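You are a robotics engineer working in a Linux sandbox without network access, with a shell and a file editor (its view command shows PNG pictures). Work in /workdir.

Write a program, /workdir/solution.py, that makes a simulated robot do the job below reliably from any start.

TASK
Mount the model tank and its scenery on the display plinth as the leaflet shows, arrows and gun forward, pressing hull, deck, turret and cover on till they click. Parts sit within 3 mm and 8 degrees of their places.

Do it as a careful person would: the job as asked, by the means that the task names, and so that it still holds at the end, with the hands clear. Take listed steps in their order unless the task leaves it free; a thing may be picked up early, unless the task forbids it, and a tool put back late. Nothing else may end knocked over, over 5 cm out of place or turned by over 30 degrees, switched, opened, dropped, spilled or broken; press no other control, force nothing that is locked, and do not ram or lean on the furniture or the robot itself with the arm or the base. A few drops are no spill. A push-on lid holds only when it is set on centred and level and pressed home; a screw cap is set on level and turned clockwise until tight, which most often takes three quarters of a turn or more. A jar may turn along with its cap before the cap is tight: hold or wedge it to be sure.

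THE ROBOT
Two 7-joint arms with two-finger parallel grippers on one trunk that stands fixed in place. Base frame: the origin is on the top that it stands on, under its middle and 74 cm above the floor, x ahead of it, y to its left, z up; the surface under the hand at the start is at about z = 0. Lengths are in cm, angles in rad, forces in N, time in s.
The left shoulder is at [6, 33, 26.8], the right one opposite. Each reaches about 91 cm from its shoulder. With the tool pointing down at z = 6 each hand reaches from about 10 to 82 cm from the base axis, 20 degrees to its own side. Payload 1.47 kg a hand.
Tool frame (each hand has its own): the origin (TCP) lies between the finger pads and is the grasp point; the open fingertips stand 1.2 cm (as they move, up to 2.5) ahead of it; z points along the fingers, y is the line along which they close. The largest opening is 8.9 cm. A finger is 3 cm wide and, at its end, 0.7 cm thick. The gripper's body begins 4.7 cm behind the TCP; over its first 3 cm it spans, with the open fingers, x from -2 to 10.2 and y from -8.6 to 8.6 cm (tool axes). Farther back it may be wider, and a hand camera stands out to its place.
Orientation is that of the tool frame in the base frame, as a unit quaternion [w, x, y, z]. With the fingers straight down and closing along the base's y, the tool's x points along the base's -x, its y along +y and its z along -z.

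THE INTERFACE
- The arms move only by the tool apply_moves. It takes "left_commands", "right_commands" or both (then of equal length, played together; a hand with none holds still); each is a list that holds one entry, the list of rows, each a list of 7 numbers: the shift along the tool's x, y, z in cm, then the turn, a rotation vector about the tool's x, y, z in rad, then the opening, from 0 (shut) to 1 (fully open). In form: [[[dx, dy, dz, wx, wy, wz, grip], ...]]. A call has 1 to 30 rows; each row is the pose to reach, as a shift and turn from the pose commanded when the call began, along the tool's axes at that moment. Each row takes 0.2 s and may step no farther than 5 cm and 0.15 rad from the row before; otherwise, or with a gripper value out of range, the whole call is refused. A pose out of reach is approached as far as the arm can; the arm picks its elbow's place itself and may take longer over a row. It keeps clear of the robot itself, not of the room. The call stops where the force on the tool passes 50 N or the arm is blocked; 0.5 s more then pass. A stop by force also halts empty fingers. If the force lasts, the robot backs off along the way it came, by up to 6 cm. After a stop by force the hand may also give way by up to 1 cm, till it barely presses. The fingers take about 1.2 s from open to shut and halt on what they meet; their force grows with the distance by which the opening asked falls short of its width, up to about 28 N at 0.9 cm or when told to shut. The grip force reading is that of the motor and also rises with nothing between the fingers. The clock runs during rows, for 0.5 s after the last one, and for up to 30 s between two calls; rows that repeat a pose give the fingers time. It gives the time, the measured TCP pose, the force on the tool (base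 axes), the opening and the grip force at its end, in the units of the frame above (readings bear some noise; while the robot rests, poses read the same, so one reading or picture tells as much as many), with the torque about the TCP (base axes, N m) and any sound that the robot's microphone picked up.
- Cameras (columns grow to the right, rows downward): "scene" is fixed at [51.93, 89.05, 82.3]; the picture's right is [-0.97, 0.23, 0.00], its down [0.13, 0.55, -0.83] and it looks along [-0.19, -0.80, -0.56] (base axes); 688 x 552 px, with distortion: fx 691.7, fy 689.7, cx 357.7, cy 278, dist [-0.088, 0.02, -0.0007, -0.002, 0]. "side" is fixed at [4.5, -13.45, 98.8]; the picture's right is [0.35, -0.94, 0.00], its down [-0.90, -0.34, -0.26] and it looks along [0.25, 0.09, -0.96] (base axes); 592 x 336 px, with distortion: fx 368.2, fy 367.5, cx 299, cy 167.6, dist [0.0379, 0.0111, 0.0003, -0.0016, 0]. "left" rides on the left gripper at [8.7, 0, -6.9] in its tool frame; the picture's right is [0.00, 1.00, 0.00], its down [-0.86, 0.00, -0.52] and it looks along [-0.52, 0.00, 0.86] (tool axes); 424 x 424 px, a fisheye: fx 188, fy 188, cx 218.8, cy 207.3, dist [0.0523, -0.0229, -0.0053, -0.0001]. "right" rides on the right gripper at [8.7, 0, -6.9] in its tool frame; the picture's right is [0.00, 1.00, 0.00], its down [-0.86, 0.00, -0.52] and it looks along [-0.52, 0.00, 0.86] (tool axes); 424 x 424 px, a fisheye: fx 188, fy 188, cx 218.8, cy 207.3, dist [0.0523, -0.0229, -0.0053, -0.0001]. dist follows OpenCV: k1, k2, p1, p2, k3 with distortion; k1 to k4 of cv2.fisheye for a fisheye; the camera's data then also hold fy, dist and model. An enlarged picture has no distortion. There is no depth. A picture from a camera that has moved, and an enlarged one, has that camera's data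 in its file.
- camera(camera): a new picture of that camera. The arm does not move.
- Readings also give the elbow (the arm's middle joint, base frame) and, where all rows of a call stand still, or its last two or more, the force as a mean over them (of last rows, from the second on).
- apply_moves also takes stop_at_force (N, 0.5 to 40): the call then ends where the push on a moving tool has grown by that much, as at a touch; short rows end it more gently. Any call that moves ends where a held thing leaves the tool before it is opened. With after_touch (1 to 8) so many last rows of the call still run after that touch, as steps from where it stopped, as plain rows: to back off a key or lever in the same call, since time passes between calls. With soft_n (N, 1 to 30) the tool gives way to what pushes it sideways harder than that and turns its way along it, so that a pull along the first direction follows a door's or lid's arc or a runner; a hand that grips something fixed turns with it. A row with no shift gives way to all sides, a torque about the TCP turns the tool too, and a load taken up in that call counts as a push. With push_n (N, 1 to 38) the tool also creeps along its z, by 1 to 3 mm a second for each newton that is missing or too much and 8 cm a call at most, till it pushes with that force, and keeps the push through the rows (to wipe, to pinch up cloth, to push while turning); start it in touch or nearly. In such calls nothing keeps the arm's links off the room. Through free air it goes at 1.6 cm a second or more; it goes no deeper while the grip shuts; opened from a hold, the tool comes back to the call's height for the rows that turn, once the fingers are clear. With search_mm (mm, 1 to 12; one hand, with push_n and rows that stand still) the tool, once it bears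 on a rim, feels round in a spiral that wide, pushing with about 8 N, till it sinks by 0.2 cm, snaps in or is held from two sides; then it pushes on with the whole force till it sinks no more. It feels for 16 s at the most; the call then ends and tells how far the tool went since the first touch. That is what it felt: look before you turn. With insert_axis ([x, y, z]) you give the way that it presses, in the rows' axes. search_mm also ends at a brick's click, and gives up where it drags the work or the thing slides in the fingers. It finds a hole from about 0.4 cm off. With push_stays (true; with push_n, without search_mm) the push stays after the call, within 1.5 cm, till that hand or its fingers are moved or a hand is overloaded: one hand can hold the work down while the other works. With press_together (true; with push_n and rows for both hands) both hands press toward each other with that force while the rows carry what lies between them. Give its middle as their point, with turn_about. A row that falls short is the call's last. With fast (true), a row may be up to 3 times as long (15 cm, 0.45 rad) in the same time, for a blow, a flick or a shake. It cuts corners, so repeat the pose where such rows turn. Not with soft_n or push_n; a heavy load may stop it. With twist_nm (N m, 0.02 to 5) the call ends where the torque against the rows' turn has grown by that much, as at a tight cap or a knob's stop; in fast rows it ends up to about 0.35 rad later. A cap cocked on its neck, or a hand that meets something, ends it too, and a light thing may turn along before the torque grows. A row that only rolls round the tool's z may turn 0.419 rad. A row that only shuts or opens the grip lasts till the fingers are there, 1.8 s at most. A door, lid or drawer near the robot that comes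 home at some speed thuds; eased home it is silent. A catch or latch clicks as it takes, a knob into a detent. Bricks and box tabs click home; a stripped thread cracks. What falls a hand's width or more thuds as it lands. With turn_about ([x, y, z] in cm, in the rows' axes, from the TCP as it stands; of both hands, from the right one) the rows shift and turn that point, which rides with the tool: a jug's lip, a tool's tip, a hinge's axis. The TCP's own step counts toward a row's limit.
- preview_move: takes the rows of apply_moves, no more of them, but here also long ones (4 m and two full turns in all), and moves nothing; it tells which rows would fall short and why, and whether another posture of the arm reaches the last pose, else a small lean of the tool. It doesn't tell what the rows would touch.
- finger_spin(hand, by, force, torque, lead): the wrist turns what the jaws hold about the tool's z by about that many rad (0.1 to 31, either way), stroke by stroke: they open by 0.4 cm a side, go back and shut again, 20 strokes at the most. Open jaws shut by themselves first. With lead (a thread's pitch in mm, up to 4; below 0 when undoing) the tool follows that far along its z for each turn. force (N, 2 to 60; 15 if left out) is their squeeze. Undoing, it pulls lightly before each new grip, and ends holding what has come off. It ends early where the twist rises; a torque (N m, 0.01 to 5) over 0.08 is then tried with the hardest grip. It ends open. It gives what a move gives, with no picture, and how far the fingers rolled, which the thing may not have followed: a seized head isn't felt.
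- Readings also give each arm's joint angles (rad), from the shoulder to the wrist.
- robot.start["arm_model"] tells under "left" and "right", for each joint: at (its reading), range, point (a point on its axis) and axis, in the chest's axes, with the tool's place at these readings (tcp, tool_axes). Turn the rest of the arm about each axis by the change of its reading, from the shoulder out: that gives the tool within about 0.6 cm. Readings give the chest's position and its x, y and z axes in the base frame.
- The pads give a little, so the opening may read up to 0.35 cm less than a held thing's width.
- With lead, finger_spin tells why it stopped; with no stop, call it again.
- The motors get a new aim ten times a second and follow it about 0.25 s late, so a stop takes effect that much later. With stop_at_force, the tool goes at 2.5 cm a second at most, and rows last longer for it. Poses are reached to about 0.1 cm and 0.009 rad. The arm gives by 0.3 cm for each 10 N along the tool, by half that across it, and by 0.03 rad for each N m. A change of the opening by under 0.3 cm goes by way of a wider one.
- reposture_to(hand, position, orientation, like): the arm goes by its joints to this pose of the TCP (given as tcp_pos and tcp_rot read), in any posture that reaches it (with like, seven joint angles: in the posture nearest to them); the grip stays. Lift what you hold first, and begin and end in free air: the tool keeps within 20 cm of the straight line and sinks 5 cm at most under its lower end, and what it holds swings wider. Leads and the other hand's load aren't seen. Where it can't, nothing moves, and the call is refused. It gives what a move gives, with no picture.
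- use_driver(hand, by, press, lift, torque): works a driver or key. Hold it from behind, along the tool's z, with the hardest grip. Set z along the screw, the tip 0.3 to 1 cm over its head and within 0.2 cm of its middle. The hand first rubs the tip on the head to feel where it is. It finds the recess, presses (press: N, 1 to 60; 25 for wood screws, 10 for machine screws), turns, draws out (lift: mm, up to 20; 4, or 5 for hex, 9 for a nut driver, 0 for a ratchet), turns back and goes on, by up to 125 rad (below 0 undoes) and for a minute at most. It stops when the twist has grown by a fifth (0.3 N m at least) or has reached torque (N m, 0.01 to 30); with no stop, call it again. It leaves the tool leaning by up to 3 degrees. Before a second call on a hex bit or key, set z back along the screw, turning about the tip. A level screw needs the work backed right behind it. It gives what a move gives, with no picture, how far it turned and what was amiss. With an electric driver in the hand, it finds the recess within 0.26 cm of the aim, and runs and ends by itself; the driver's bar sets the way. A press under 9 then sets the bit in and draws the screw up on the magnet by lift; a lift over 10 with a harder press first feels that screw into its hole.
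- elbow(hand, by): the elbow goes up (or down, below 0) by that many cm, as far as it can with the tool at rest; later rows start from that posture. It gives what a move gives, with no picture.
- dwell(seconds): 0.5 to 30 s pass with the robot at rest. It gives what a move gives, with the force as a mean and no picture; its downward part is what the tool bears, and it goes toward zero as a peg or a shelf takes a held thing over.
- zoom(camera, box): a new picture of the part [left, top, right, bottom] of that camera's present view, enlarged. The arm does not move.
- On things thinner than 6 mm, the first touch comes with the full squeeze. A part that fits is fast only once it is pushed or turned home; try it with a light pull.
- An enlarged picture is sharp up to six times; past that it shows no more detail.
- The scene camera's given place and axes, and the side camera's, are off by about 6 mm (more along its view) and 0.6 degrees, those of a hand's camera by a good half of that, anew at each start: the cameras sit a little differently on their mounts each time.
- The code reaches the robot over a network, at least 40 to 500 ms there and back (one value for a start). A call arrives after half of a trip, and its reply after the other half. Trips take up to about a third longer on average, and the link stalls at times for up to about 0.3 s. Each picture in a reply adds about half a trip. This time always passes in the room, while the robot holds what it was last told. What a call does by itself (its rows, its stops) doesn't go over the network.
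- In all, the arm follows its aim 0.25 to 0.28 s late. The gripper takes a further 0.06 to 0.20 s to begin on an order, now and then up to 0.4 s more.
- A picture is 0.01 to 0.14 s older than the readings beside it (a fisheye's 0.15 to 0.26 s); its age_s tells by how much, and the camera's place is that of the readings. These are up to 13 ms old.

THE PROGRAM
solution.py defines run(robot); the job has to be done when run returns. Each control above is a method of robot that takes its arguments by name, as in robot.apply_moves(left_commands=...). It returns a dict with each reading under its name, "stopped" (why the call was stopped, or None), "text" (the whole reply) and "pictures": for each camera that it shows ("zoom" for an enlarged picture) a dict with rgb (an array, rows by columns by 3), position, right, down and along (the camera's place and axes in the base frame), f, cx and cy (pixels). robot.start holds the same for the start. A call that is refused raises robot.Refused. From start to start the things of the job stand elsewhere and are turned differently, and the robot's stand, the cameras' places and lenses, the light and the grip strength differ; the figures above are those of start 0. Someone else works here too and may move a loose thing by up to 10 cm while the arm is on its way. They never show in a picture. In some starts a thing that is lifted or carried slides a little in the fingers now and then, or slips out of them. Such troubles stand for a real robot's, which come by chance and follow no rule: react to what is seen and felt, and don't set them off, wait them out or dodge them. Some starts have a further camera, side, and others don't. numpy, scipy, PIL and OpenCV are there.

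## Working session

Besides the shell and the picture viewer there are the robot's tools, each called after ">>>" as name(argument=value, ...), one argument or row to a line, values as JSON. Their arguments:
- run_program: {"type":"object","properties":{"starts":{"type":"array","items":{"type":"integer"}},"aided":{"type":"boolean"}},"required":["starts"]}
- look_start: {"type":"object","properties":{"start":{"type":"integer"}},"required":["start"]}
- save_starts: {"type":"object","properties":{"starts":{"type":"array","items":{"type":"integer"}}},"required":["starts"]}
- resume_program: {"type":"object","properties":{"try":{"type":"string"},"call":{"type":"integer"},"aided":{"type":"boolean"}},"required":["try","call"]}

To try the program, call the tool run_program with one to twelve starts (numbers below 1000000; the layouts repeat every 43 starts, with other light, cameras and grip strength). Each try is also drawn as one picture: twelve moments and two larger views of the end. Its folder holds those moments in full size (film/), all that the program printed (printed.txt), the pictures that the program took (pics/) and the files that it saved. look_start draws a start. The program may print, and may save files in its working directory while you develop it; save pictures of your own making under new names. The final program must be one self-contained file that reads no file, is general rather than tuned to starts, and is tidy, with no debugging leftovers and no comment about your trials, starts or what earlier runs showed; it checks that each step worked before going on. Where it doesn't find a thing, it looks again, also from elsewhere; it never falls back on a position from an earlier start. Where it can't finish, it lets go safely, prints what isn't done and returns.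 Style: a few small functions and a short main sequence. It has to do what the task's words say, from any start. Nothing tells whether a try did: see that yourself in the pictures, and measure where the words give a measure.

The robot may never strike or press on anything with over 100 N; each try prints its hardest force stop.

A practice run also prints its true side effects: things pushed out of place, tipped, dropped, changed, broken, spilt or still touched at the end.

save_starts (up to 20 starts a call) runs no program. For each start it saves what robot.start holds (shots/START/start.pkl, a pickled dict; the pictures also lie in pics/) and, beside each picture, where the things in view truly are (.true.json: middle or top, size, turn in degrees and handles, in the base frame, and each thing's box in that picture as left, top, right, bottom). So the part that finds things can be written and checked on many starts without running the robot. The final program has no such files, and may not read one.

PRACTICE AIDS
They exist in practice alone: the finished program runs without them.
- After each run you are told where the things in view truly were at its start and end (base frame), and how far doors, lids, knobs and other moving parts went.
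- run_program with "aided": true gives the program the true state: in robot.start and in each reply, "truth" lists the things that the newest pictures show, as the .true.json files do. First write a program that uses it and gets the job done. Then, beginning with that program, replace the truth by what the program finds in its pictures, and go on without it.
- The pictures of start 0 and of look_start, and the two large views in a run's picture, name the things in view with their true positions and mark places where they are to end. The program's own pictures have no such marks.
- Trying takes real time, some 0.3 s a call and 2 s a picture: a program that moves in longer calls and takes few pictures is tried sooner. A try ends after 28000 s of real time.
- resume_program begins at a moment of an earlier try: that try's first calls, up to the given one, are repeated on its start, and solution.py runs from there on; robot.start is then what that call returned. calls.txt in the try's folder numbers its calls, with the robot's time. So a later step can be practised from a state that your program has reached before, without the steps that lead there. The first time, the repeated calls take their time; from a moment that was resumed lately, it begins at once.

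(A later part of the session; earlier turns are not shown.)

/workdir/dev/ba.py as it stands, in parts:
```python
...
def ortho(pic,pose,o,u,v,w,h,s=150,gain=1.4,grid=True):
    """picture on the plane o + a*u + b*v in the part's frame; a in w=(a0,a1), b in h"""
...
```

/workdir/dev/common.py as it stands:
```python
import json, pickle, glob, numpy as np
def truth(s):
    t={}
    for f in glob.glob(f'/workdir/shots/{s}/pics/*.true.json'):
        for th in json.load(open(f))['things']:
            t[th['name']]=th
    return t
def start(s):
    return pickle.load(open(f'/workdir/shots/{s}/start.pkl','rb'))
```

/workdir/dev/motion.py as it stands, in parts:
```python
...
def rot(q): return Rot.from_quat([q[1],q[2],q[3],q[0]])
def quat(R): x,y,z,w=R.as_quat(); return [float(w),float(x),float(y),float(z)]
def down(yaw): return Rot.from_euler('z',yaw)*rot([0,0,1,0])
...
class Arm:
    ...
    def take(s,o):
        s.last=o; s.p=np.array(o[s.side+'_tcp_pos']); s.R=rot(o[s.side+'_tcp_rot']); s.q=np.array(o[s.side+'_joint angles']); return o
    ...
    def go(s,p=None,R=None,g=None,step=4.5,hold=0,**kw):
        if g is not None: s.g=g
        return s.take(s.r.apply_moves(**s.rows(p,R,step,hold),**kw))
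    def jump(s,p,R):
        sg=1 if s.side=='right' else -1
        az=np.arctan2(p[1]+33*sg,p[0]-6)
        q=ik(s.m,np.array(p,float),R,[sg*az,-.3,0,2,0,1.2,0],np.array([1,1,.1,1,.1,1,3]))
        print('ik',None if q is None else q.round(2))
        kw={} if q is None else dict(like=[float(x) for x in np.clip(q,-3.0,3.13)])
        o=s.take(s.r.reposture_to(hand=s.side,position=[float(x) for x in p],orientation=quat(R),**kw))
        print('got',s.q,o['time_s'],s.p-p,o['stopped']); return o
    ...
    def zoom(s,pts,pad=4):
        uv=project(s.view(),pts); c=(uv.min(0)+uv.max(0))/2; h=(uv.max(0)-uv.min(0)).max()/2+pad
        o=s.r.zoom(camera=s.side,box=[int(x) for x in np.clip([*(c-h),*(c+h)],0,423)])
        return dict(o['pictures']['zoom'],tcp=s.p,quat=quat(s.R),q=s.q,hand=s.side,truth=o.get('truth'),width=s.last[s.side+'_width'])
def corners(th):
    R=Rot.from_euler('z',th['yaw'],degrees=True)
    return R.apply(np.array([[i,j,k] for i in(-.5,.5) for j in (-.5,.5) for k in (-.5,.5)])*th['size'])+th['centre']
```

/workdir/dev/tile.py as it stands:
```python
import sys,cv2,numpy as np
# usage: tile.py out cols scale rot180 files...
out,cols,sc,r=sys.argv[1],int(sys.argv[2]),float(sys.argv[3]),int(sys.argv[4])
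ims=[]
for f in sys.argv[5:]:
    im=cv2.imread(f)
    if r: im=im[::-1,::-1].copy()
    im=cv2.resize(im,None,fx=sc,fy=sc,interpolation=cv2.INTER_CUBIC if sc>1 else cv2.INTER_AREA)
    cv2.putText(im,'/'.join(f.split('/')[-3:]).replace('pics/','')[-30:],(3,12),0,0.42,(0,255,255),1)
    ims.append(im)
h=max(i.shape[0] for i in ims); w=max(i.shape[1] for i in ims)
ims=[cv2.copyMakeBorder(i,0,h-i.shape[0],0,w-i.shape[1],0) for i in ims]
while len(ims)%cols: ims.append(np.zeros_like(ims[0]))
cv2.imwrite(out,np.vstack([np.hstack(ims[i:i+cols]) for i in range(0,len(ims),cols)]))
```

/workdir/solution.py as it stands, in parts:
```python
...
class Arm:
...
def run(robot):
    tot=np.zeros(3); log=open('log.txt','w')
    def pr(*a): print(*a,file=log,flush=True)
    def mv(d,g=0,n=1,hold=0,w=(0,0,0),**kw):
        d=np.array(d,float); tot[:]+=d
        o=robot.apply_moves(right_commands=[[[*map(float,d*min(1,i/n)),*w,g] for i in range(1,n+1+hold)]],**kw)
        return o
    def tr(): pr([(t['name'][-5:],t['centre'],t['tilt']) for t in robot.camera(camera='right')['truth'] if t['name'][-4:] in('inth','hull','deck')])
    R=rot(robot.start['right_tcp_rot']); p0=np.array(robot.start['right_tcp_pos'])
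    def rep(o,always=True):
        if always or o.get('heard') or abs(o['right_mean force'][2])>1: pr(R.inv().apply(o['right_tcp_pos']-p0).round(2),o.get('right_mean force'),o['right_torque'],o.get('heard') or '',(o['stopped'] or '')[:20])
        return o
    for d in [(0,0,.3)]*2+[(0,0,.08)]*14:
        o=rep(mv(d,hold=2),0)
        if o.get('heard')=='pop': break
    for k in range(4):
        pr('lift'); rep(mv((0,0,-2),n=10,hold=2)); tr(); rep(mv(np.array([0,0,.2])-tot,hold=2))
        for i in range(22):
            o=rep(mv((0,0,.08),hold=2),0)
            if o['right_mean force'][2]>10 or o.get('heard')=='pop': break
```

>>> resume_program(
  try="009_start8",
  call=116,
  aided=true,
)

```text
start 8: the program ran to its end; ended at 310 s after 80 calls; force stops 0; side effects: dc deck is still touched; picture: runs/015_start8/film.png
truly, at the start (base frame, cm): display plinth middle [27.2, -6.6, 1.2], turned -97.0 degrees; miniature brick wall middle [45.6, 15.1, 1.2], turned -115.0 degrees; name plate middle [43.7, 5.4, 1.0], turned 83.0 degrees; miniature fir tree middle [34.2, 16.3, 2.1], turned -7.0 degrees; miniature oil drums middle [50.4, 4.9, 0.9], turned 111.0 degrees; tracked lower hull middle [34.4, -22.9, 0.9], turned -15.0 degrees; model deck middle [38.7, -9.1, 0.5], turned 61.0 degrees; model turret middle [39.6, -34.0, 0.7], turned 30.0 degrees; clear display cover middle [30.0, 9.1, 2.9], turned 4.0 degrees; toy tank carton middle [67.0, 29.1, 15.0], turned -92.0 degrees; toy tank carton middle [67.0, 29.5, 5.0], turned -89.0 degrees; display case leaflet middle [64.2, -9.9, 13.3], turned -91.0 degrees; commander figure middle [45.0, 46.0, 1.7], turned -90.0 degrees; turret roof middle [36.5, 45.1, 0.8], turned -84.0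 degrees; toy turret middle [27.0, 45.1, 1.0], turned -95.0 degrees
truly, at the end (base frame, cm): display plinth middle [26.8, -6.3, 1.2], turned -97.0 degrees; miniature brick wall middle [29.4, 0.7, 2.5], turned -97.0 degrees; name plate middle [45.3, 5.3, 0.4], turned 99.0 degrees; miniature fir tree middle [27.1, -14.5, 3.4], turned 173.0 degrees; miniature oil drums middle [24.5, -14.0, 2.2], turned -97.0 degrees; tracked lower hull middle [26.7, -7.1, 2.7], turned -97.0 degrees; model deck middle [26.7, -7.1, 3.8], turned -97.0 degrees; model turret middle [39.6, -34.0, 0.7], turned 30.0 degrees; clear display cover middle [30.0, 9.0, 2.9], turned 4.0 degrees; toy tank chassis middle [28.5, 62.5, 3.0], turned -90.0 degrees; display case leaflet middle [64.2, -9.9, 13.3], turned -91.0 degrees; toy turret middle [27.0, 45.1, 1.0], turned -95.0 degrees; turret roof middle [36.5, 45.1, 0.8], turned -84.0 degrees; wheel rest middle [27.0, 84.0, 0.9], turned -90.0 degrees; front axle with wheels middle [27.0, 86.6, 2.1], turned -90.0 degrees; commander figure middle [45.0, 46.0, 1.7], turned -90.0 degrees
```

```bash
cd /workdir; cat runs/015_start8/log.txt | sed 's/  */ /g'
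```

```text
[ 0.03 -0. 0.74] [0.28, 0.72, 1.99] [0.07, -0.02, -0.03] 
[0.02 0.01 0.82] [-0.56, 0.4, 0.76] [0.16, -0.12, -0.03] snap 
[0.02 0.01 0.83] [-1.04, -1.26, 2.99] [0.13, -0.11, -0.03] 
[-0. -0.01 0.83] [-1.17, -1.31, 4.86] [0.12, -0.06, 0.06] pop 
lift
[ 0.09 0.04 -0.87] [0.11, -0.26, -0.21] [0.01, -0.02, 0.02] 
[('linth', [26.7, -6.2, 1.2], 0), (' hull', [26.6, -7.1, 4.4], 0), (' deck', [26.6, -7.1, 5.5], 0)]
[0.14 0.04 0.08] [0.23, 0.33, -0.44] [-0.04, -0.02, -0.01] 
[ 0.02 -0. 0.76] [-0.05, -0.31, 1.42] [-0.03, 0.03, 0.06] 
[0.08 0. 0.78] [0.41, 0.76, 1.98] [0.07, -0.01, 0.0] 
[0.08 0.01 0.85] [-0.75, -0.17, 4.82] [0.07, -0.02, 0.08] 
[0.09 0.01 0.85] [-0.71, 1.22, 5.07] [0.03, -0.06, -0.01] 
[0.08 0. 0.85] [-1.82, -1.71, 8.89] [0.05, -0.04, 0.0] 
[ 0.07 -0.01 0.85] [-2.66, -2.31, 11.49] [0.04, -0.02, 0.0] 
lift
[ 0.08 0.05 -0.83] [0.1, -0.31, 0.06] [0.02, -0.04, 0.01] 
[('linth', [26.7, -6.4, 1.2], 0), (' hull', [26.6, -7.1, 4.3], 0), (' deck', [26.6, -7.1, 5.4], 0)]
[0.09 0.04 0.18] [0.15, -0.05, -0.29] [0.03, -0.01, 0.01] 
[ 0.09 -0.06 0.75] [-0.65, -0.21, 1.85] [0.01, 0.02, 0.05] 
[ 0.09 -0.05 0.84] [-0.63, -0.33, 1.52] [0.05, -0.04, 0.02] 
[ 0.08 -0.05 0.84] [-0.96, -1.17, 2.51] [0.04, 0.01, 0.0] 
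[ 0.06 -0.04 0.85] [0.25, -1.88, 4.89] [0.02, -0.08, -0.02] 
[ 0.01 -0.05 0.86] [-1.84, -2.4, 7.48] [-0.02, -0.01, 0.03] 
[ 0.01 -0.06 0.86] [-2.18, -2.51, 7.9] [0.05, 0.02, 0.02] 
[ 0.01 -0.06 0.86] [-2.49, -1.93, 9.96] [0.0, 0.05, 0.02] 
[ 0.01 -0.05 0.86] [-0.96, -3.9, 11.16] [-0.13, 0.04, 0.01] 
lift
[ 0.05 -0.05 -0.6 ] [-0.01, -0.15, -0.5] [-0.02, -0.01, -0.01] 
[('linth', [26.7, -6.3, 1.2], 0), (' hull', [26.7, -7.1, 4.1], 0), (' deck', [26.7, -7.1, 5.2], 0)]
[ 0.12 -0.02 0.11] [0.39, 0.06, -0.66] [0.0, 0.02, -0.01] 
[0.02 0.02 0.74] [-0.6, -0.35, 2.54] [0.0, 0.04, -0.01] 
[0.02 0.02 0.74] [-0.42, -0.49, 2.64] [-0.03, 0.02, 0.03] 
[0.01 0.01 0.84] [-1.02, -0.94, 3.15] [-0.03, 0.03, 0.01] 
[0.01 0.01 0.84] [-1.29, -1.66, 5.69] [-0.02, 0.04, 0.0] 
[-0.01 0. 0.84] [-1.83, -2.35, 7.81] [-0.05, 0.01, 0.01] 
[-0.01 -0.01 0.84] [-2.66, -1.39, 10.06] [-0.06, 0.04, 0.0] 
lift
[-0.04 0.03 -0.69] [0.56, 0.33, -0.33] [0.01, 0.01, 0.0] 
[('linth', [26.7, -6.3, 1.2], 0), (' hull', [26.6, -7.0, 4.2], 0), (' deck', [26.6, -7.0, 5.3], 0)]
[-0.02 -0.05 0.13] [-0.01, 0.23, -0.78] [-0.02, 0.02, 0.01] 
[ 0.04 -0.05 0.74] [-0.84, -0.11, 2.29] [-0.04, 0.02, 0.02] 
[ 0.05 -0.02 0.78] [-0.22, 0.26, 2.08] [-0.03, -0.02, -0.02] 
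[ 0.05 -0.02 0.83] [-0.41, -0.43, 3.03] [-0.03, -0.04, 0.01] 
[ 0.05 -0.02 0.83] [-1.35, -1.8, 5.76] [-0.02, 0.02, -0.01] 
[ 0.05 -0.02 0.83] [-2.05, -2.24, 7.98] [-0.02, 0.03, 0.01] 
[ 0.04 -0.03 0.83] [-2.07, -2.45, 8.49] [-0.03, 0.05, 0.0] 
[ 0.01 -0.04 0.83] [-3.09, -3.49, 10.75] [-0.07, 0.07, -0.02] 
```

```bash
cd /workdir; python3 - <<'E'
s=open('solution.py').read()
s=s.replace("    for k in range(4):\n","""    pr('regrip'); rep(mv((0,0,0),.55)); rep(mv((0,0,.6),.55,hold=2)); rep(mv((0,0,0),0,hold=8))
    for i in range(16):
        o=rep(mv((0,0,.08),hold=2),0)
        if o['right_mean force'][2]>10 or o.get('heard')=='pop': break
    pr('twist')
    for i in range(12):
        o=rep(mv((0,0,0),hold=2,w=(0,0,.002)))
        if o.get('heard')=='pop': break
    pr('lift'); rep(mv((0,0,-1.2),n=10,hold=2)); tr()
    for k in range(0):
""")
s=s.replace("abs(o['right_mean force'][2])","abs(o.get('right_mean force',[0,0,9])[2])")
open('solution.py','w').write(s)
E
```

```text
(no output)
```

>>> resume_program(
  try="009_start8",
  call=116,
  aided=true,
)

```text
start 8: the program ran to its end; ended at 252 s after 31 calls; force stops 0; side effects: dc hull is still touched; picture: runs/016_start8/film.png
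truly, at the start (base frame, cm): display plinth middle [27.2, -6.6, 1.2], turned -97.0 degrees; miniature brick wall middle [45.6, 15.1, 1.2], turned -115.0 degrees; name plate middle [43.7, 5.4, 1.0], turned 83.0 degrees; miniature fir tree middle [34.2, 16.3, 2.1], turned -7.0 degrees; miniature oil drums middle [50.4, 4.9, 0.9], turned 111.0 degrees; tracked lower hull middle [34.4, -22.9, 0.9], turned -15.0 degrees; model deck middle [38.7, -9.1, 0.5], turned 61.0 degrees; model turret middle [39.6, -34.0, 0.7], turned 30.0 degrees; clear display cover middle [30.0, 9.1, 2.9], turned 4.0 degrees; toy tank carton middle [67.0, 29.1, 15.0], turned -92.0 degrees; toy tank carton middle [67.0, 29.5, 5.0], turned -89.0 degrees; display case leaflet middle [64.2, -9.9, 13.3], turned -91.0 degrees; commander figure middle [45.0, 46.0, 1.7], turned -90.0 degrees; turret roof middle [36.5, 45.1, 0.8], turned -84.0 degrees; toy turret middle [27.0, 45.1, 1.0], turned -95.0 degrees
truly, at the end (base frame, cm): display plinth middle [26.8, -6.2, 2.0], turned -98.0 degrees; miniature brick wall middle [29.5, 0.7, 3.2], turned -98.0 degrees; name plate middle [45.3, 5.3, 0.4], turned 99.0 degrees; miniature fir tree middle [27.1, -14.4, 4.2], turned 172.0 degrees; miniature oil drums middle [24.5, -14.0, 3.0], turned -98.0 degrees; tracked lower hull middle [26.7, -7.0, 3.5], turned -98.0 degrees; model deck middle [26.7, -7.0, 4.6], turned -98.0 degrees; model turret middle [39.6, -34.0, 0.7], turned 30.0 degrees; clear display cover middle [30.0, 9.0, 2.9], turned 4.0 degrees; toy tank chassis middle [28.5, 62.5, 3.0], turned -90.0 degrees; display case leaflet middle [64.2, -9.9, 13.3], turned -91.0 degrees; toy turret middle [27.0, 45.1, 1.0], turned -95.0 degrees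; turret roof middle [36.5, 45.1, 0.8], turned -84.0 degrees; wheel rest middle [27.0, 84.0, 0.9], turned -90.0 degrees; front axle with wheels middle [27.0, 86.6, 2.1], turned -90.0 degrees; commander figure middle [45.0, 46.0, 1.7], turned -90.0 degrees
```

```bash
cd /workdir; cat runs/016_start8/log.txt | sed 's/  */ /g'
```

```text
[ 0.03 -0. 0.74] [0.28, 0.72, 1.99] [0.07, -0.02, -0.03] 
[0.02 0.01 0.82] [-0.56, 0.4, 0.76] [0.16, -0.12, -0.03] snap 
[0.02 0.01 0.83] [-1.04, -1.26, 2.99] [0.13, -0.11, -0.03] 
[-0. -0.01 0.83] [-1.17, -1.31, 4.86] [0.12, -0.06, 0.06] pop 
regrip
[ 0.01 -0.01 0.82] [-0.17, -0.46, 0.08] [0.01, -0.03, 0.02] 
[0.1 0. 1.62] [-0.06, 0.16, -0.11] [-0.01, 0.01, -0.02] 
[ 0.1 -0.01 1.6 ] [-0.06, -0.06, 0.23] [-0.04, -0.03, -0.02] snap 
[ 0.1 -0.01 1.6 ] [-0.74, -0.94, 2.86] [0.02, 0.01, 0.01] 
[ 0.09 -0.01 1.6 ] [-1.6, -2.29, 5.79] [-0.07, 0.07, 0.01] 
[ 0.09 -0.02 1.6 ] [-2.23, -2.68, 8.13] [-0.06, 0.02, 0.0] 
[-0.02 -0.1 1.6 ] [-1.29, -2.0, 9.73] [-0.1, 0.07, 0.0] 
[-0.02 -0.1 1.6 ] [-0.39, -1.82, 11.8] [-0.16, 0.14, 0.0] 
twist
[-0.02 -0.1 1.6 ] [-2.92, -2.51, 13.28] [-0.1, 0.11, -0.04] 
[-0.02 -0.1 1.6 ] [-3.37, -2.64, 12.73] [-0.07, 0.09, -0.02] 
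[-0.02 -0.1 1.6 ] [-0.1, -2.72, 9.46] [-0.07, 0.07, 0.03] 
[-0.02 -0.1 1.6 ] [0.41, -1.17, 9.22] [-0.1, 0.06, 0.0] 
[-0.02 -0.09 1.6 ] [0.58, -1.08, 8.72] [-0.14, 0.1, 0.22] 
[-0.02 -0.09 1.6 ] [0.7, -0.54, 8.78] [-0.15, 0.12, 0.22] 
[-0.02 -0.09 1.6 ] [0.55, -2.07, 11.81] [-0.16, 0.12, 0.23] 
[-0.02 -0.09 1.6 ] [0.83, -1.93, 11.61] [-0.18, 0.11, 0.22] 
[-0.02 -0.09 1.6 ] [0.18, -1.92, 11.43] [-0.15, 0.13, 0.19] 
[-0.14 -0.17 1.61] [0.2, 0.25, 10.26] [-0.23, 0.17, 0.08] 
[-0.14 -0.17 1.61] [-0.47, -1.27, 11.05] [-0.13, 0.16, 0.06] 
[-0.14 -0.17 1.61] [0.29, -1.25, 11.0] [-0.14, 0.12, 0.09] 
lift
[ 0.07 -0.09 0.83] [-0.28, -0.06, -3.55] [-0.04, -0.02, -0.03] 
[('linth', [26.8, -6.2, 2.0], 0), (' hull', [26.7, -7.0, 3.5], 0), (' deck', [26.7, -7.0, 4.6], 0)]
```

```bash
cd /workdir; cat dev/motion.py > solution.py; cat >> solution.py <<'E'
def run(robot):
    tot=np.zeros(3); log=open('log.txt','w')
    def pr(*a): print(*a,file=log,flush=True)
    def mv(d,g=0,n=1,hold=0,w=(0,0,0),**kw):
        d=np.array(d,float); tot[:]+=d
        o=robot.apply_moves(right_commands=[[[*map(float,d*min(1,i/n)),*w,g] for i in range(1,n+1+hold)]],**kw)
        return o
    def tr(): o=robot.camera(camera='right'); pr(o.get('heard'),[(t['name'][-5:],t['centre'],t['tilt']) for t in o['truth'] if t['name'][-4:] in('inth','hull','deck')])
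    R=rot(robot.start['right_tcp_rot']); p0=np.array(robot.start['right_tcp_pos'])
    def rep(o,always=True):
        pr(R.inv().apply(o['right_tcp_pos']-p0).round(2),o.get('right_mean force'),o['right_torque'],o.get('heard') or '',(o['stopped'] or '')[:20])
        return o
    rep(mv((0,0,1.4),n=20,stop_at_force=3)); tr(); rep(robot.dwell(seconds=1))
    for i in range(6): rep(mv((0,0,-.1),hold=2))
    tr()
E
```

```text
(no output)
```

>>> resume_program(
  try="009_start8",
  call=116,
  aided=true,
)

```text
start 8: the program ran to its end; ended at 224 s after 10 calls; force stops 0; side effects: dc deck is still touched; picture: runs/017_start8/film.png
truly, at the start (base frame, cm): display plinth middle [27.2, -6.6, 1.2], turned -97.0 degrees; miniature brick wall middle [45.6, 15.1, 1.2], turned -115.0 degrees; name plate middle [43.7, 5.4, 1.0], turned 83.0 degrees; miniature fir tree middle [34.2, 16.3, 2.1], turned -7.0 degrees; miniature oil drums middle [50.4, 4.9, 0.9], turned 111.0 degrees; tracked lower hull middle [34.4, -22.9, 0.9], turned -15.0 degrees; model deck middle [38.7, -9.1, 0.5], turned 61.0 degrees; model turret middle [39.6, -34.0, 0.7], turned 30.0 degrees; clear display cover middle [30.0, 9.1, 2.9], turned 4.0 degrees; toy tank carton middle [67.0, 29.1, 15.0], turned -92.0 degrees; toy tank carton middle [67.0, 29.5, 5.0], turned -89.0 degrees; display case leaflet middle [64.2, -9.9, 13.3], turned -91.0 degrees; commander figure middle [45.0, 46.0, 1.7], turned -90.0 degrees; turret roof middle [36.5, 45.1, 0.8], turned -84.0 degrees; toy turret middle [27.0, 45.1, 1.0], turned -95.0 degrees
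truly, at the end (base frame, cm): display plinth middle [26.8, -6.1, 1.2], turned -97.0 degrees; miniature brick wall middle [29.4, 0.9, 2.5], turned -97.0 degrees; name plate middle [45.3, 5.3, 0.4], turned 99.0 degrees; miniature fir tree middle [27.2, -14.2, 3.4], turned 173.0 degrees; miniature oil drums middle [24.6, -13.8, 2.2], turned -97.0 degrees; tracked lower hull middle [26.7, -6.9, 2.7], turned -97.0 degrees; model deck middle [26.7, -7.1, 4.6], turned -97.0 degrees; model turret middle [39.6, -34.0, 0.7], turned 30.0 degrees; clear display cover middle [30.0, 9.0, 2.9], turned 4.0 degrees; toy tank chassis middle [28.5, 62.5, 3.0], turned -90.0 degrees; display case leaflet middle [64.2, -9.9, 13.3], turned -91.0 degrees; toy turret middle [27.0, 45.1, 1.0], turned -95.0 degrees; turret roof middle [36.5, 45.1, 0.8], turned -84.0 degrees; wheel rest middle [27.0, 84.0, 0.9], turned -90.0 degrees; front axle with wheels middle [27.0, 86.6, 2.1], turned -90.0 degrees; commander figure middle [45.0, 46.0, 1.7], turned -90.0 degrees
```

```bash
cd /workdir; cat runs/017_start8/log.txt | sed 's/  */ /g'; sed -i 's/    rep(mv((0,0,1.4),n=20,stop_at_force=3)); tr();/    pr(robot.start["text"][-400:]); tr();/' solution.py
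```

```text
[ 0.14 -0.04 0.56] None [-0.02, -0.01, -0.04] stopped in row 12 (r
None [('linth', [26.8, -6.1, 1.2], 0), (' hull', [26.7, -6.9, 2.7], 0), (' deck', [26.7, -7.2, 4.0], 1)]
[ 0.14 -0.05 0.56] [0.08, 0.02, 0.83] [0.0, 0.02, -0.04] 
[ 0.03 -0.06 0.47] [0.19, -0.12, 0.01] [-0.04, -0.01, 0.0] 
[ 0.06 -0.03 0.36] [0.08, 0.36, -0.06] [-0.03, 0.0, 0.02] 
[ 0.07 -0.04 0.26] [0.31, 0.03, -0.4] [-0.05, -0.02, 0.0] 
[0.02 0.07 0.18] [0.24, -0.13, -0.3] [0.01, 0.02, 0.01] 
[ 0.04 -0.05 0.08] [0.05, -0.03, -0.02] [0.0, -0.01, 0.01] 
[ 0.04 -0.05 -0. ] [0.04, -0.09, 0.19] [0.01, 0.0, 0.02] 
None [('linth', [26.8, -6.1, 1.2], 0), (' hull', [26.7, -6.9, 2.7], 0), (' deck', [26.7, -7.1, 4.6], 0)]
```

>>> resume_program(
  try="009_start8",
  call=118,
  aided=true,
)

```text
start 8: the program ran to its end; ended at 225 s after 9 calls; force stops 0; side effects: dc deck is still touched; picture: runs/018_start8/film.png
truly, at the start (base frame, cm): display plinth middle [27.2, -6.6, 1.2], turned -97.0 degrees; miniature brick wall middle [45.6, 15.1, 1.2], turned -115.0 degrees; name plate middle [43.7, 5.4, 1.0], turned 83.0 degrees; miniature fir tree middle [34.2, 16.3, 2.1], turned -7.0 degrees; miniature oil drums middle [50.4, 4.9, 0.9], turned 111.0 degrees; tracked lower hull middle [34.4, -22.9, 0.9], turned -15.0 degrees; model deck middle [38.7, -9.1, 0.5], turned 61.0 degrees; model turret middle [39.6, -34.0, 0.7], turned 30.0 degrees; clear display cover middle [30.0, 9.1, 2.9], turned 4.0 degrees; toy tank carton middle [67.0, 29.1, 15.0], turned -92.0 degrees; toy tank carton middle [67.0, 29.5, 5.0], turned -89.0 degrees; display case leaflet middle [64.2, -9.9, 13.3], turned -91.0 degrees; commander figure middle [45.0, 46.0, 1.7], turned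 -90.0 degrees; turret roof middle [36.5, 45.1, 0.8], turned -84.0 degrees; toy turret middle [27.0, 45.1, 1.0], turned -95.0 degrees
truly, at the end (base frame, cm): display plinth middle [26.9, -6.3, 1.7], turned -97.0 degrees; miniature brick wall middle [29.5, 0.7, 3.0], turned -97.0 degrees; name plate middle [45.3, 5.3, 0.4], turned 99.0 degrees; miniature fir tree middle [27.2, -14.5, 4.0], turned 173.0 degrees; miniature oil drums middle [24.7, -14.1, 2.7], turned -97.0 degrees; tracked lower hull middle [26.8, -7.1, 3.2], turned -97.0 degrees; model deck middle [26.8, -7.1, 4.3], turned -97.0 degrees; model turret middle [39.6, -34.0, 0.7], turned 30.0 degrees; clear display cover middle [30.0, 9.0, 2.9], turned 4.0 degrees; toy tank chassis middle [28.5, 62.5, 3.0], turned -90.0 degrees; display case leaflet middle [64.2, -9.9, 13.3], turned -91.0 degrees; toy turret middle [27.0, 45.1, 1.0], turned -95.0 degrees; turret roof middle [36.5, 45.1, 0.8], turned -84.0 degrees; wheel rest middle [27.0, 84.0, 0.9], turned -90.0 degrees; front axle with wheels middle [27.0, 86.6, 2.1], turned -90.0 degrees; commander figure middle [45.0, 46.0, 1.7], turned -90.0 degrees
```

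```bash
cd /workdir; cat runs/018_start8/log.txt | sed 's/  */ /g'
```

```text
.737, 0.028, 0.524, 2.564]
right_elbow: [6.93, -31.51, 56.54]
right joints allow a turn about the tool's z of: [0.524, -5.76]
chest position: [0.01, 0.01, 26.81]
chest axes: [[1.0, 0.0, 0.0], [0.0, 1.0, 0.0], [0.0, 0.0, 1.0]]
heard: snap
stopped in row 17 (right hand): the force on the tool changed by as much as was asked; the commanded pose now lies on the row's line, as far along as the tool got
None [('linth', [26.8, -6.3, 1.2], 0), (' hull', [26.7, -7.1, 2.7], 0), (' deck', [26.7, -7.1, 3.8], 0)]
[ 0. 0.03 -0.01] [0.03, -0.2, 0.43] [0.06, 0.1, 0.0] 
[-0.08 0.03 0. ] [-0.33, -0.02, -2.38] [0.06, 0.01, 0.05] 
[-0.06 0.06 -0.1 ] [-0.46, 0.19, -4.24] [-0.04, -0.02, 0.0] 
[-0.06 0.05 -0.17] [-0.16, -0.06, -4.06] [-0.05, 0.0, 0.02] 
[-0.03 0.05 -0.25] [0.33, 0.01, -3.92] [-0.02, -0.02, -0.04] 
[-0.03 0.05 -0.34] [-0.11, 0.1, -3.66] [-0.03, 0.0, 0.01] 
[-0.01 -0.04 -0.53] [-0.28, 0.15, -3.69] [-0.02, -0.01, -0.01] 
None [('linth', [26.9, -6.3, 1.7], 1), (' hull', [26.8, -7.1, 3.2], 1), (' deck', [26.8, -7.1, 4.3], 1)]
```

```bash
cd /workdir; grep -c "touch.*snap" runs/009_start8/printed.txt; cat dev/motion.py > solution.py; cat >> solution.py <<'E'
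def run(robot):
    L=Arm(robot,'left'); R=Arm(robot,'right'); log=open('log.txt','w')
    def pr(*a): print(*a,file=log,flush=True)
    L.jump([20,60,35],down(1+np.pi))
    R.jump([36,-25,16],down(np.pi))
    t=time.time()
    for az in (0,45,90,115):
        pr('az',az)
        for r in (9,10,11,12,14,16,18,20):
            row=''
            for rel in range(-180,180,30):
                p=[6+r*np.cos(np.radians(az)),-33+r*np.sin(np.radians(az)),3]
                R2=down(np.radians(az+rel)+np.pi)
                d=R.R.inv().apply(p-R.p); w=(R.R.inv()*R2).as_rotvec()
                o=robot.preview_move(right_commands=[[[*map(float,d),*map(float,w),.6]]])
                tx=o['text']; row+='O' if 'every row' in tx else 'a' if 'another posture of the arm reaches' in tx else 'l' if 'lean' in tx else '.'
                if r==9 and rel==0 and az==0: pr(tx)
            pr(r,row)
    pr(time.time()-t)
    for r,az,rel in [(18,60,0),(16,60,0),(14,60,0),(12,60,0),(11,60,0),(14,60,90),(14,60,-90),(12,60,60),(12,60,-60)]:
        p=[6+r*np.cos(np.radians(az)),-33+r*np.sin(np.radians(az)),8.]
        try:
            R.take(robot.reposture_to(hand='right',position=[float(x) for x in p],orientation=quat(down(np.radians(az+rel)+np.pi)))); pr(r,az,rel,R.q,R.last['stopped'])
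            R.go(R.p-[0,0,5]); pr('   ',R.q,R.p[2],R.last['stopped'])
            R.go(R.p+[0,0,12]); pr('   ',R.q,R.p[2],R.last['stopped'])
            R.jump([36,-25,16],down(np.pi))
        except robot.Refused as e: pr(r,az,rel,e)
E
```

```text
2
```

>>> run_program(
  starts=[8],
  aided=true,
)

```text
start 8: the program ran to its end; ended at 67 s after 407 calls; force stops 0; side effects: none; picture: runs/019_start8/film.png
truly, at the start (base frame, cm): display plinth middle [27.2, -6.6, 1.2], turned -97.0 degrees; miniature brick wall middle [45.6, 15.1, 1.2], turned -115.0 degrees; name plate middle [43.7, 5.4, 1.0], turned 83.0 degrees; miniature fir tree middle [34.2, 16.3, 2.1], turned -7.0 degrees; miniature oil drums middle [50.4, 4.9, 0.9], turned 111.0 degrees; tracked lower hull middle [34.4, -22.9, 0.9], turned -15.0 degrees; model deck middle [38.7, -9.1, 0.5], turned 61.0 degrees; model turret middle [39.6, -34.0, 0.7], turned 30.0 degrees; clear display cover middle [30.0, 9.1, 2.9], turned 4.0 degrees; toy tank carton middle [67.0, 29.1, 15.0], turned -92.0 degrees; toy tank carton middle [67.0, 29.5, 5.0], turned -89.0 degrees; display case leaflet middle [64.2, -9.9, 13.3], turned -91.0 degrees; commander figure middle [45.0, 46.0, 1.7], turned -90.0 degrees; turret roof middle [36.5, 45.1, 0.8], turned -84.0 degrees; toy turret middle [27.0, 45.1, 1.0], turned -95.0 degrees
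truly, at the end (base frame, cm): display plinth middle [27.2, -6.6, 1.2], turned -97.0 degrees; miniature brick wall middle [45.6, 15.1, 1.2], turned -115.0 degrees; name plate middle [43.7, 5.4, 1.0], turned 83.0 degrees; miniature fir tree middle [34.2, 16.3, 2.1], turned -7.0 degrees; miniature oil drums middle [50.4, 4.9, 0.9], turned 111.0 degrees; tracked lower hull middle [34.4, -22.9, 0.9], turned -15.0 degrees; model deck middle [38.7, -9.1, 0.5], turned 61.0 degrees; model turret middle [39.6, -34.0, 0.7], turned 30.0 degrees; clear display cover middle [30.0, 9.1, 2.9], turned 4.0 degrees; display case leaflet middle [64.2, -9.9, 13.3], turned -91.0 degrees; toy tank chassis middle [28.5, 62.5, 3.0], turned -90.0 degrees; toy turret middle [27.0, 45.1, 1.0], turned -95.0 degrees; turret roof middle [36.5, 45.1, 0.8], turned -84.0 degrees; commander figure middle [45.0, 46.0, 1.7], turned -90.0 degrees
ik [-1.09 -0.59  0.    2.22  0.    1.51 -0.09]
got [-1.061 -0.588 -0.023  2.222 -0.01   1.506 -0.077] 3.7 [0.02 0.03 0.02] None
ik [ 0.26 -0.47 -0.    2.69 -0.    0.92  0.26]
got [ 0.229 -0.468  0.03   2.69   0.019  0.918  0.241] 7.5 [-0.01 -0.04  0.01] None
ik [ 0.26 -0.47 -0.    2.69 -0.    0.92  0.26]
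got [ 0.25  -0.463  0.012  2.688  0.005  0.918  0.258] 39.9 [ 0.01  0.03 -0.03] None
ik [ 0.26 -0.47 -0.    2.69 -0.    0.92  0.26]
got [ 2.550e-01 -4.630e-01  5.000e-03  2.684e+00  2.000e-03  9.230e-01
  2.550e-01] 47.4 [ 0.02 -0.03  0.03] None
ik [ 0.26 -0.47 -0.    2.69 -0.    0.92  0.26]
got [ 0.232 -0.466  0.03   2.691  0.014  0.918  0.246] 57.7 [-0.08 -0.06 -0.06] None
ik [ 0.26 -0.47 -0.    2.69 -0.    0.92  0.26]
got [ 0.281 -0.464 -0.024  2.688 -0.01   0.922  0.264] 66.6 [ 0.   -0.08  0.03] None
```

```bash
cd /workdir; cat runs/019_start8/log.txt | sed 's/  */ /g'
```

```text
az 0
right hand would fall short: row 1 (row 1: joint 2, 4 at its end (1 is at the shoulder); short by 8.4 cm and 0.0 rad; no clear posture reaches the last pose from here; it does with the tool turned by [0.0, 0.524, 0.0] rad about the base axes)
9 ............
10 ............
11 ............
12 ............
14 .....aaa....
16 .aa.aaaaa.aa
18 .aOOOOOOOOOO
20 OOOOOOOOOOOO
az 45
9 ............
10 ............
11 ............
12 .....a......
14 ..a..aaaa...
16 .aa.aaaaa.aa
18 aaOOOOOOOOOa
20 aOOOOOOOOOOa
az 90
9 ............
10 ............
11 ............
12 ......aa....
14 ....aaaa..a.
16 .aaaaaaaaaaa
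18 aaOOOOOOOOaa
20 aOOOOOOOOOaa
az 115
9 ............
10 ............
11 ............
12 ............
14 ....aaaa..a.
16 .aa.aaaaa.a.
18 aaaaaaaaaaaa
20 aaaaaaaaaaaa
97.60940170288086
18 60 0 [ 1.735 -1.34 -1.005 3.128 -1.002 1.351 0.674] None
 [ 1.815 -1.255 -1.37 3.147 -1.368 1.258 0.775] 2.95 None
 [ 1.918 -1.504 -0.756 2.985 -0.759 1.616 0.763] 15.17 None
16 60 0 [ 1.834 -1.822 -1.178 3.161 -1.173 1.813 0.805] None
 [ 1.866 -2.019 -1.381 3.161 -1.365 2.019 0.845] 6.41 None
 [ 2.136 -1.689 -0.682 2.904 -0.714 1.874 0.932] 18.4 None
14 60 0 [ 1.546 -0.36 -0.372 2.864 2.922 -0.628 -2.817] None
 [ 1.819 -0.152 -0.646 2.89 2.897 -0.387 -2.786] 2.82 None
 [ 1.869 -0.661 -0.51 2.789 2.773 -0.979 -2.527] 15.01 None
12 60 0 [ 2.442 -0.901 -0.86 3.042 2.334 -0.97 -1.841] None
 [ 2.461 -0.782 -0.934 3.07 2.26 -0.829 -1.808] 5.53 None
 [ 2.447 -0.81 -0.913 3.065 2.281 -0.862 -1.822] 6.14 None
11 60 0 it found no way there; nothing moved
14 60 90 it found no way there; nothing moved
14 60 -90 it found no way there; nothing moved
12 60 60 it found no way there; nothing moved
12 60 -60 it found no way there; nothing moved
```

```bash
cd /workdir; cat > dev/s3.py <<'E'
import sys; sys.path.insert(0,'/workdir/dev')
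from common import *
from motion import corners
N={'miniature brick wall':(0,-7.2,1.7),'name plate':(0,-6.9,-1.8),'miniature oil drums':(0,8,-1.3),'miniature fir tree':(0,8.1,1.3),'tracked lower hull':(0,.85,0),'model deck':(0,.85,0),'model turret':(3,.6,0),'clear display cover':(0,0,0)}
def rr(p,yaw):
    o=[]
    for b in ([6,-33],[6,33]):
        d=p-b; o.append('%2.0f/%2.0f°'%(np.hypot(*d),abs((np.degrees(np.arctan2(d[1],d[0]))-yaw+90)%180-90)))
    return ' '.join(o),np.hypot(*(p-[6,-33]))
for s in range(43):
    T=truth(s); P=T['display plinth']; a=np.radians(P['yaw']); out=[]; lf=T['display case leaflet']; gaps=[]
    la=np.radians(lf['yaw']); n=np.array([-np.sin(la),np.cos(la)])
    for k,(dx,x,y) in N.items():
        if k not in T: out.append(k+' unseen'); continue
        t=T[k]; b=np.radians(t['yaw']); p=np.array(t['centre'][:2])+dx*np.array([np.cos(b),np.sin(b)])
        tx,r=rr(p,t['yaw'])
        if r<18.5 or r>64: out.append(k.split()[-1]+' '+tx)
        q=np.array(P['centre'][:2])+[x*np.cos(a)-y*np.sin(a),x*np.sin(a)+y*np.cos(a)]
        tx,r=rr(q,P['yaw'])
        if (r<18.5 or r>64) and k.split()[-1] not in('deck','turret','cover'): out.append('>'+k.split()[-1]+' '+tx)
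    for k in list(N)+['display plinth']:
        if k in T: gaps.append((round(float(-((corners(T[k])[:,:2]-lf['centre'][:2])@n).max()-lf['size'][1]/2),1),k.split()[-1]))
    print(s,' | '.join(out),'  gap',sorted(gaps)[:2], 'foot %.0f'%(lf['centre'][0]-9.65))
E
python3 dev/s3.py
```

```text
0 hull 15/ 9° 52/ 2° | deck 17/74° 63/19°   gap [(5.3, 'tree'), (6.2, 'turret')] foot 55
1    gap [(3.7, 'plate'), (6.3, 'turret')] foot 53
2 wall 13/38° 54/64°   gap [(3.6, 'tree'), (10.7, 'plate')] foot 55
3 >wall 18/15° 50/43° | >plate 18/ 4° 52/46° | hull 15/63° 64/25°   gap [(1.8, 'turret'), (5.5, 'wall')] foot 49
4 hull 16/39° 58/73° | cover 65/50° 39/24°   gap [(1.5, 'cover'), (6.7, 'turret')] foot 55
5 hull 16/78° 60/ 1°   gap [(3.4, 'turret'), (5.5, 'drums')] foot 54
6    gap [(7.6, 'drums'), (10.6, 'hull')] foot 54
7 >wall 69/63° 19/43° | >plate 65/62° 17/33° | hull 17/71° 53/27°   gap [(1.7, 'turret'), (3.3, 'wall')] foot 54
8    gap [(3.3, 'drums'), (8.2, 'wall')] foot 55
9    gap [(3.8, 'deck'), (7.1, 'turret')] foot 55
10    gap [(-7.6, 'hull'), (3.1, 'cover')] foot 53
11    gap [(2.4, 'turret'), (2.9, 'deck')] foot 53
12 hull 17/75° 80/75°   gap [(3.5, 'wall'), (5.3, 'deck')] foot 54
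13 hull  9/75° 57/74°   gap [(3.4, 'plate'), (6.2, 'wall')] foot 49
14    gap [(-3.0, 'deck'), (3.2, 'plate')] foot 55Traceback (most recent call last):
  File "/workdir/dev/s3.py", line 11, in <module>
    T=truth(s); P=T['display plinth']; a=np.radians(P['yaw']); out=[]; lf=T['display case leaflet']; gaps=[]
                                                                          ~^^^^^^^^^^^^^^^^^^^^^^^^
KeyError: 'display case leaflet'
```

```bash
cd /workdir; python3 - <<'E'
s=open('dev/s3.py').read()
s=s.replace("lf=T['display case leaflet']","lf=T.get('display case leaflet',dict(yaw=-90,centre=[99,0,0],size=[42,19.3]))")
s=s.replace("gaps.append((round(float(-((corners(T[k])[:,:2]-lf['centre'][:2])@n).max()-lf['size'][1]/2),1),k.split()[-1]))","""
            b=np.radians(T[k]['yaw']); d=np.array(T[k]['centre'][:2])+N.get(k,[0])[0]*np.array([np.cos(b),np.sin(b)])-lf['centre'][:2]; u=abs(d@[n[1],-n[0]])-21; v=-(d@n)-9.65
            gaps.append((round(float(np.hypot(max(u,0),max(v,0))),1),k.split()[-1],round(u),round(v),int(T[k]['yaw']%180)))""")
open('dev/s3.py','w').write(s)
E
python3 dev/s3.py
```

```text
0 hull 15/ 9° 52/ 2° | deck 17/74° 63/19°   gap [(6.3, 'tree', -19, 6, 88), (9.1, 'turret', -4, 9, 40)] foot 55
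1    gap [(7.4, 'plate', 5, 5, 50), (9.8, 'wall', -4, 10, 120)] foot 53
2 wall 13/38° 54/64°   gap [(5.1, 'tree', -20, 5, 50), (12.5, 'plate', -21, 12, 53)] foot 55
3 >wall 18/15° 50/43° | >plate 18/ 4° 52/46° | hull 15/63° 64/25°   gap [(4.1, 'turret', -12, 4, 92), (11.7, 'wall', 9, 7, 9)] foot 49
4 hull 16/39° 58/73° | cover 65/50° 39/24°   gap [(8.6, 'turret', -18, 9, 91), (12.8, 'cover', 5, 12, 5)] foot 55
5 hull 16/78° 60/ 1°   gap [(6.8, 'drums', 0, 7, 47), (7.7, 'tree', -12, 8, 124)] foot 54
6    gap [(10.3, 'drums', 6, 8, 86), (15.8, 'hull', -15, 16, 173)] foot 54
7 >wall 69/63° 19/43° | >plate 65/62° 17/33° | hull 17/71° 53/27°   gap [(5.2, 'wall', -18, 5, 13), (7.9, 'turret', -3, 8, 124)] foot 54
8    gap [(4.4, 'drums', -6, 4, 111), (10.1, 'wall', 4, 9, 65)] foot 55
9    gap [(9.0, 'deck', -21, 9, 166), (9.0, 'turret', -5, 9, 84)] foot 55
10    gap [(6.9, 'hull', 7, -2, 173), (10.8, 'drums', -17, 11, 126)] foot 53
11    gap [(6.8, 'turret', 1, 7, 108), (7.4, 'deck', -13, 7, 54)] foot 53
12 hull 17/75° 80/75°   gap [(5.3, 'wall', -19, 5, 6), (10.6, 'deck', -16, 11, 158)] foot 54
13 hull  9/75° 57/74°   gap [(5.7, 'plate', -18, 6, 27), (8.4, 'wall', 5, 7, 80)] foot 49
14    gap [(4.8, 'tree', -18, 5, 179), (5.6, 'plate', 0, 6, 2)] foot 55
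15 >drums 15/51° 69/58° | >tree 17/57° 72/59° | hull 15/83° 80/65°   gap [(48.3, 'tree', 21, 44, 162), (54.7, 'drums', 23, 49, 21)] foot 89
16    gap [(7.9, 'turret', 5, 6, 109), (10.7, 'plate', -17, 11, 116)] foot 53
17 turret 16/90° 79/54°   gap [(6.3, 'drums', -18, 6, 105), (7.9, 'deck', 4, 7, 37)] foot 55
18 hull 15/25° 65/63°   gap [(8.4, 'tree', -9, 8, 142), (11.2, 'wall', -17, 11, 88)] foot 54
19 >wall 15/19° 71/84° | >plate 16/30° 74/84°   gap [(44.7, 'tree', 19, 41, 24), (46.6, 'plate', 0, 47, 129)] foot 89
20 hull 16/29° 55/21°   gap [(3.7, 'drums', -7, 4, 58), (5.9, 'turret', 5, 3, 168)] foot 53
21 >wall 14/78° 73/21° | >plate 17/81° 74/24° | >hull 16/71° 66/25°   gap [(5.1, 'drums', 0, 5, 25), (11.0, 'tree', -7, 11, 115)] foot 54
22 tree 66/59° 45/11° | hull 14/47° 60/26°   gap [(8.0, 'tree', 4, 7, 171), (8.9, 'turret', 2, 9, 119)] foot 55
23    gap [(8.5, 'wall', -18, 9, 144), (12.0, 'tree', -12, 12, 31)] foot 54
24 >drums 17/80° 66/16° | hull 17/38° 51/65° | deck 13/34° 55/ 2°   gap [(4.8, 'turret', 5, -1, 35), (7.2, 'plate', -20, 7, 121)] foot 44
25 >wall 17/77° 50/85° | >plate 13/72° 53/86° | hull 16/68° 74/58°   gap [(5.8, 'plate', -17, 6, 36), (10.0, 'deck', -12, 10, 142)] foot 54
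26 plate 12/18° 55/10°   gap [(7.8, 'turret', -8, 8, 71), (14.5, 'tree', -9, 14, 138)] foot 53
27    gap [(45.1, 'tree', -6, 45, 28), (55.2, 'wall', 30, 46, 69)] foot 89
28 hull 15/87° 66/11°   gap [(7.7, 'turret', -7, 8, 66), (8.1, 'tree', -16, 8, 111)] foot 54
29 tree 16/65° 56/ 8°   gap [(8.3, 'drums', -15, 8, 146), (11.4, 'plate', 7, 9, 117)] foot 55
30 >drums 10/26° 57/ 8° | >tree 12/38° 58/11° | >hull 18/20° 50/11° | deck 10/86° 69/17°   gap [(3.0, 'drums', -13, 3, 138), (7.6, 'plate', -5, 8, 31)] foot 50
31 hull 15/ 1° 66/82°   gap [(4.3, 'drums', -15, 4, 123), (7.3, 'tree', -8, 7, 155)] foot 53
32 deck 15/22° 53/51°   gap [(5.1, 'turret', 5, 1, 146), (7.7, 'plate', -11, 8, 128)] foot 55
33 plate 12/26° 59/33°   gap [(7.3, 'turret', 5, 5, 80), (11.2, 'wall', -7, 11, 29)] foot 50
34 tree 65/81° 44/10° | hull 15/78° 66/ 7°   gap [(8.8, 'tree', 3, 8, 150), (11.0, 'wall', 0, 11, 48)] foot 55
35 >plate 16/65° 54/16° | >drums 17/61° 69/13° | hull 17/23° 80/10° | >hull 16/86° 61/13°   gap [(5.0, 'tree', -11, 5, 129), (8.1, 'plate', 0, 8, 100)] foot 54
36 hull 15/85° 66/ 2°   gap [(10.4, 'turret', -18, 10, 106), (14.2, 'plate', -18, 14, 26)] foot 55
37 hull 18/38° 52/ 7°   gap [(5.8, 'deck', -14, 6, 86), (11.1, 'tree', -16, 11, 2)] foot 51
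38 deck 17/79° 64/13°   gap [(9.7, 'cover', -11, 10, 92), (12.5, 'drums', -14, 13, 43)] foot 54
39    gap [(6.8, 'turret', -19, 7, 176), (8.0, 'deck', -2, 8, 75)] foot 49
40    gap [(9.2, 'hull', -9, 9, 74), (15.6, 'cover', -5, 16, 150)] foot 54
41 drums 14/65° 52/48°   gap [(5.9, 'wall', -9, 6, 109), (12.4, 'hull', -12, 12, 132)] foot 48
42 wall 15/61° 71/ 3°   gap [(47.6, 'cover', 3, 47, 86), (53.7, 'plate', 36, 40, 142)] foot 89
```

```bash
cd /workdir; cat dev/motion.py > solution.py; cat >> solution.py <<'E'
def run(robot):
    L=Arm(robot,'left'); R=Arm(robot,'right')
    RL=Rot.from_matrix(np.array([[0,0,1],[-1,0,0],[0,-1,0]]).T)*Rot.from_euler('y',.54)
    L.take(robot.reposture_to(hand='left',position=[36,22,25],orientation=quat(RL)))
    pics=[]
    for y,g in ((np.pi,.5),(np.pi*1.5,.5),(np.pi*1.5,.15),(np.pi*.5,.85)):
        R.jump([36,-28,18],down(y)); R.go(g=g)
        pics.append(dict(L.zoom(R.p+np.array([[-12,0,-4],[12,0,31]]),2),rp=R.p,rq=quat(R.R)))
    pickle.dump(pics,open('hand.pkl','wb'))
    R.jump([13,-72,30],down(np.pi*.75)); robot.camera(camera='right'); robot.camera(camera='left')
E
```

```text
(no output)
```

>>> run_program(
  starts=[8],
  aided=true,
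)

```text
start 8: the program crashed; ended at 0 s after 1 calls; force stops 0; side effects: none; picture: runs/020_start8/film.png
truly, at the start (base frame, cm): display plinth middle [27.2, -6.6, 1.2], turned -97.0 degrees; miniature brick wall middle [45.6, 15.1, 1.2], turned -115.0 degrees; name plate middle [43.7, 5.4, 1.0], turned 83.0 degrees; miniature fir tree middle [34.2, 16.3, 2.1], turned -7.0 degrees; miniature oil drums middle [50.4, 4.9, 0.9], turned 111.0 degrees; tracked lower hull middle [34.4, -22.9, 0.9], turned -15.0 degrees; model deck middle [38.7, -9.1, 0.5], turned 61.0 degrees; model turret middle [39.6, -34.0, 0.7], turned 30.0 degrees; clear display cover middle [30.0, 9.1, 2.9], turned 4.0 degrees; toy tank carton middle [67.0, 29.1, 15.0], turned -92.0 degrees; toy tank carton middle [67.0, 29.5, 5.0], turned -89.0 degrees; display case leaflet middle [64.2, -9.9, 13.3], turned -91.0 degrees; commander figure middle [45.0, 46.0, 1.7], turned -90.0 degrees; turret roof middle [36.5, 45.1, 0.8], turned -84.0 degrees; toy turret middle [27.0, 45.1, 1.0], turned -95.0 degrees
truly, at the end (base frame, cm): display plinth middle [27.2, -6.6, 1.2], turned -97.0 degrees; miniature brick wall middle [45.6, 15.1, 1.2], turned -115.0 degrees; name plate middle [43.7, 5.4, 1.0], turned 83.0 degrees; miniature fir tree middle [34.2, 16.3, 2.1], turned -7.0 degrees; miniature oil drums middle [50.4, 4.9, 0.9], turned 111.0 degrees; tracked lower hull middle [34.4, -22.9, 0.9], turned -15.0 degrees; model deck middle [38.7, -9.1, 0.5], turned 61.0 degrees; model turret middle [39.6, -34.0, 0.7], turned 30.0 degrees; clear display cover middle [30.0, 9.1, 2.9], turned 4.0 degrees; toy tank carton middle [67.0, 29.1, 15.0], turned -92.0 degrees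; toy tank carton middle [67.0, 29.5, 5.0], turned -89.0 degrees; display case leaflet middle [64.2, -9.9, 13.3], turned -91.0 degrees; commander figure middle [45.0, 46.0, 1.7], turned -90.0 degrees; turret roof middle [36.5, 45.1, 0.8], turned -84.0 degrees; toy turret middle [27.0, 45.1, 1.0], turned -95.0 degrees
Traceback (most recent call last):
  File "solution.py", line 70, in run
    L.take(robot.reposture_to(hand='left',position=[36,22,25],orientation=quat(RL)))
           ~~~~~~~~~~~~~~~~~~^^^^^^^^^^^^^^^^^^^^^^^^^^^^^^^^^^^^^^^^^^^^^^^^^^^^^^
Refused: it found no way there; nothing moved
```

```bash
cd /workdir/dev; python3 - <<'E'
from ba import *
P=pickle.load(open('../runs/020_start8/hand.pkl','rb'))
ims=[]
for p in P:
    s=20
    im=ortho(p,(p['rp'][0],p['rp'][1],0,p['rp'][2]),[0,0,0],[1,0,0],[0,0,1],(-12,12),(-4,31),s=s,gain=1.2,grid=False)
    for x in range(-12,12,2):
        cv2.putText(im,str(x),((x+12)*s-6,10),0,.35,(0,255,255))
        for z in range(-4,31,2):
            cv2.circle(im,((x+12)*s,(31-z)*s),1,(255,0,255),-1); cv2.putText(im,str(z),(2,(31-z)*s+4),0,.35,(0,255,255))
    ims.append(im)
cv2.imwrite('t.png',np.hstack(ims))
E
python3 tile.py t2.png 2 1.3 0 $(ls ../runs/020_start8/pics/0[1-9]*_right.png ../runs/020_start8/pics/0[1-9]*_left.png)
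```

```text
Traceback (most recent call last):
  File "<stdin>", line 2, in <module>
FileNotFoundError: [Errno 2] No such file or directory: '../runs/020_start8/hand.pkl'
ls: cannot access '../runs/020_start8/pics/0[1-9]*_right.png': No such file or directory
ls: cannot access '../runs/020_start8/pics/0[1-9]*_left.png': No such file or directory
Traceback (most recent call last):
  File "/workdir/dev/tile.py", line 11, in <module>
    h=max(i.shape[0] for i in ims); w=max(i.shape[1] for i in ims)
ValueError: max() iterable argument is empty
```

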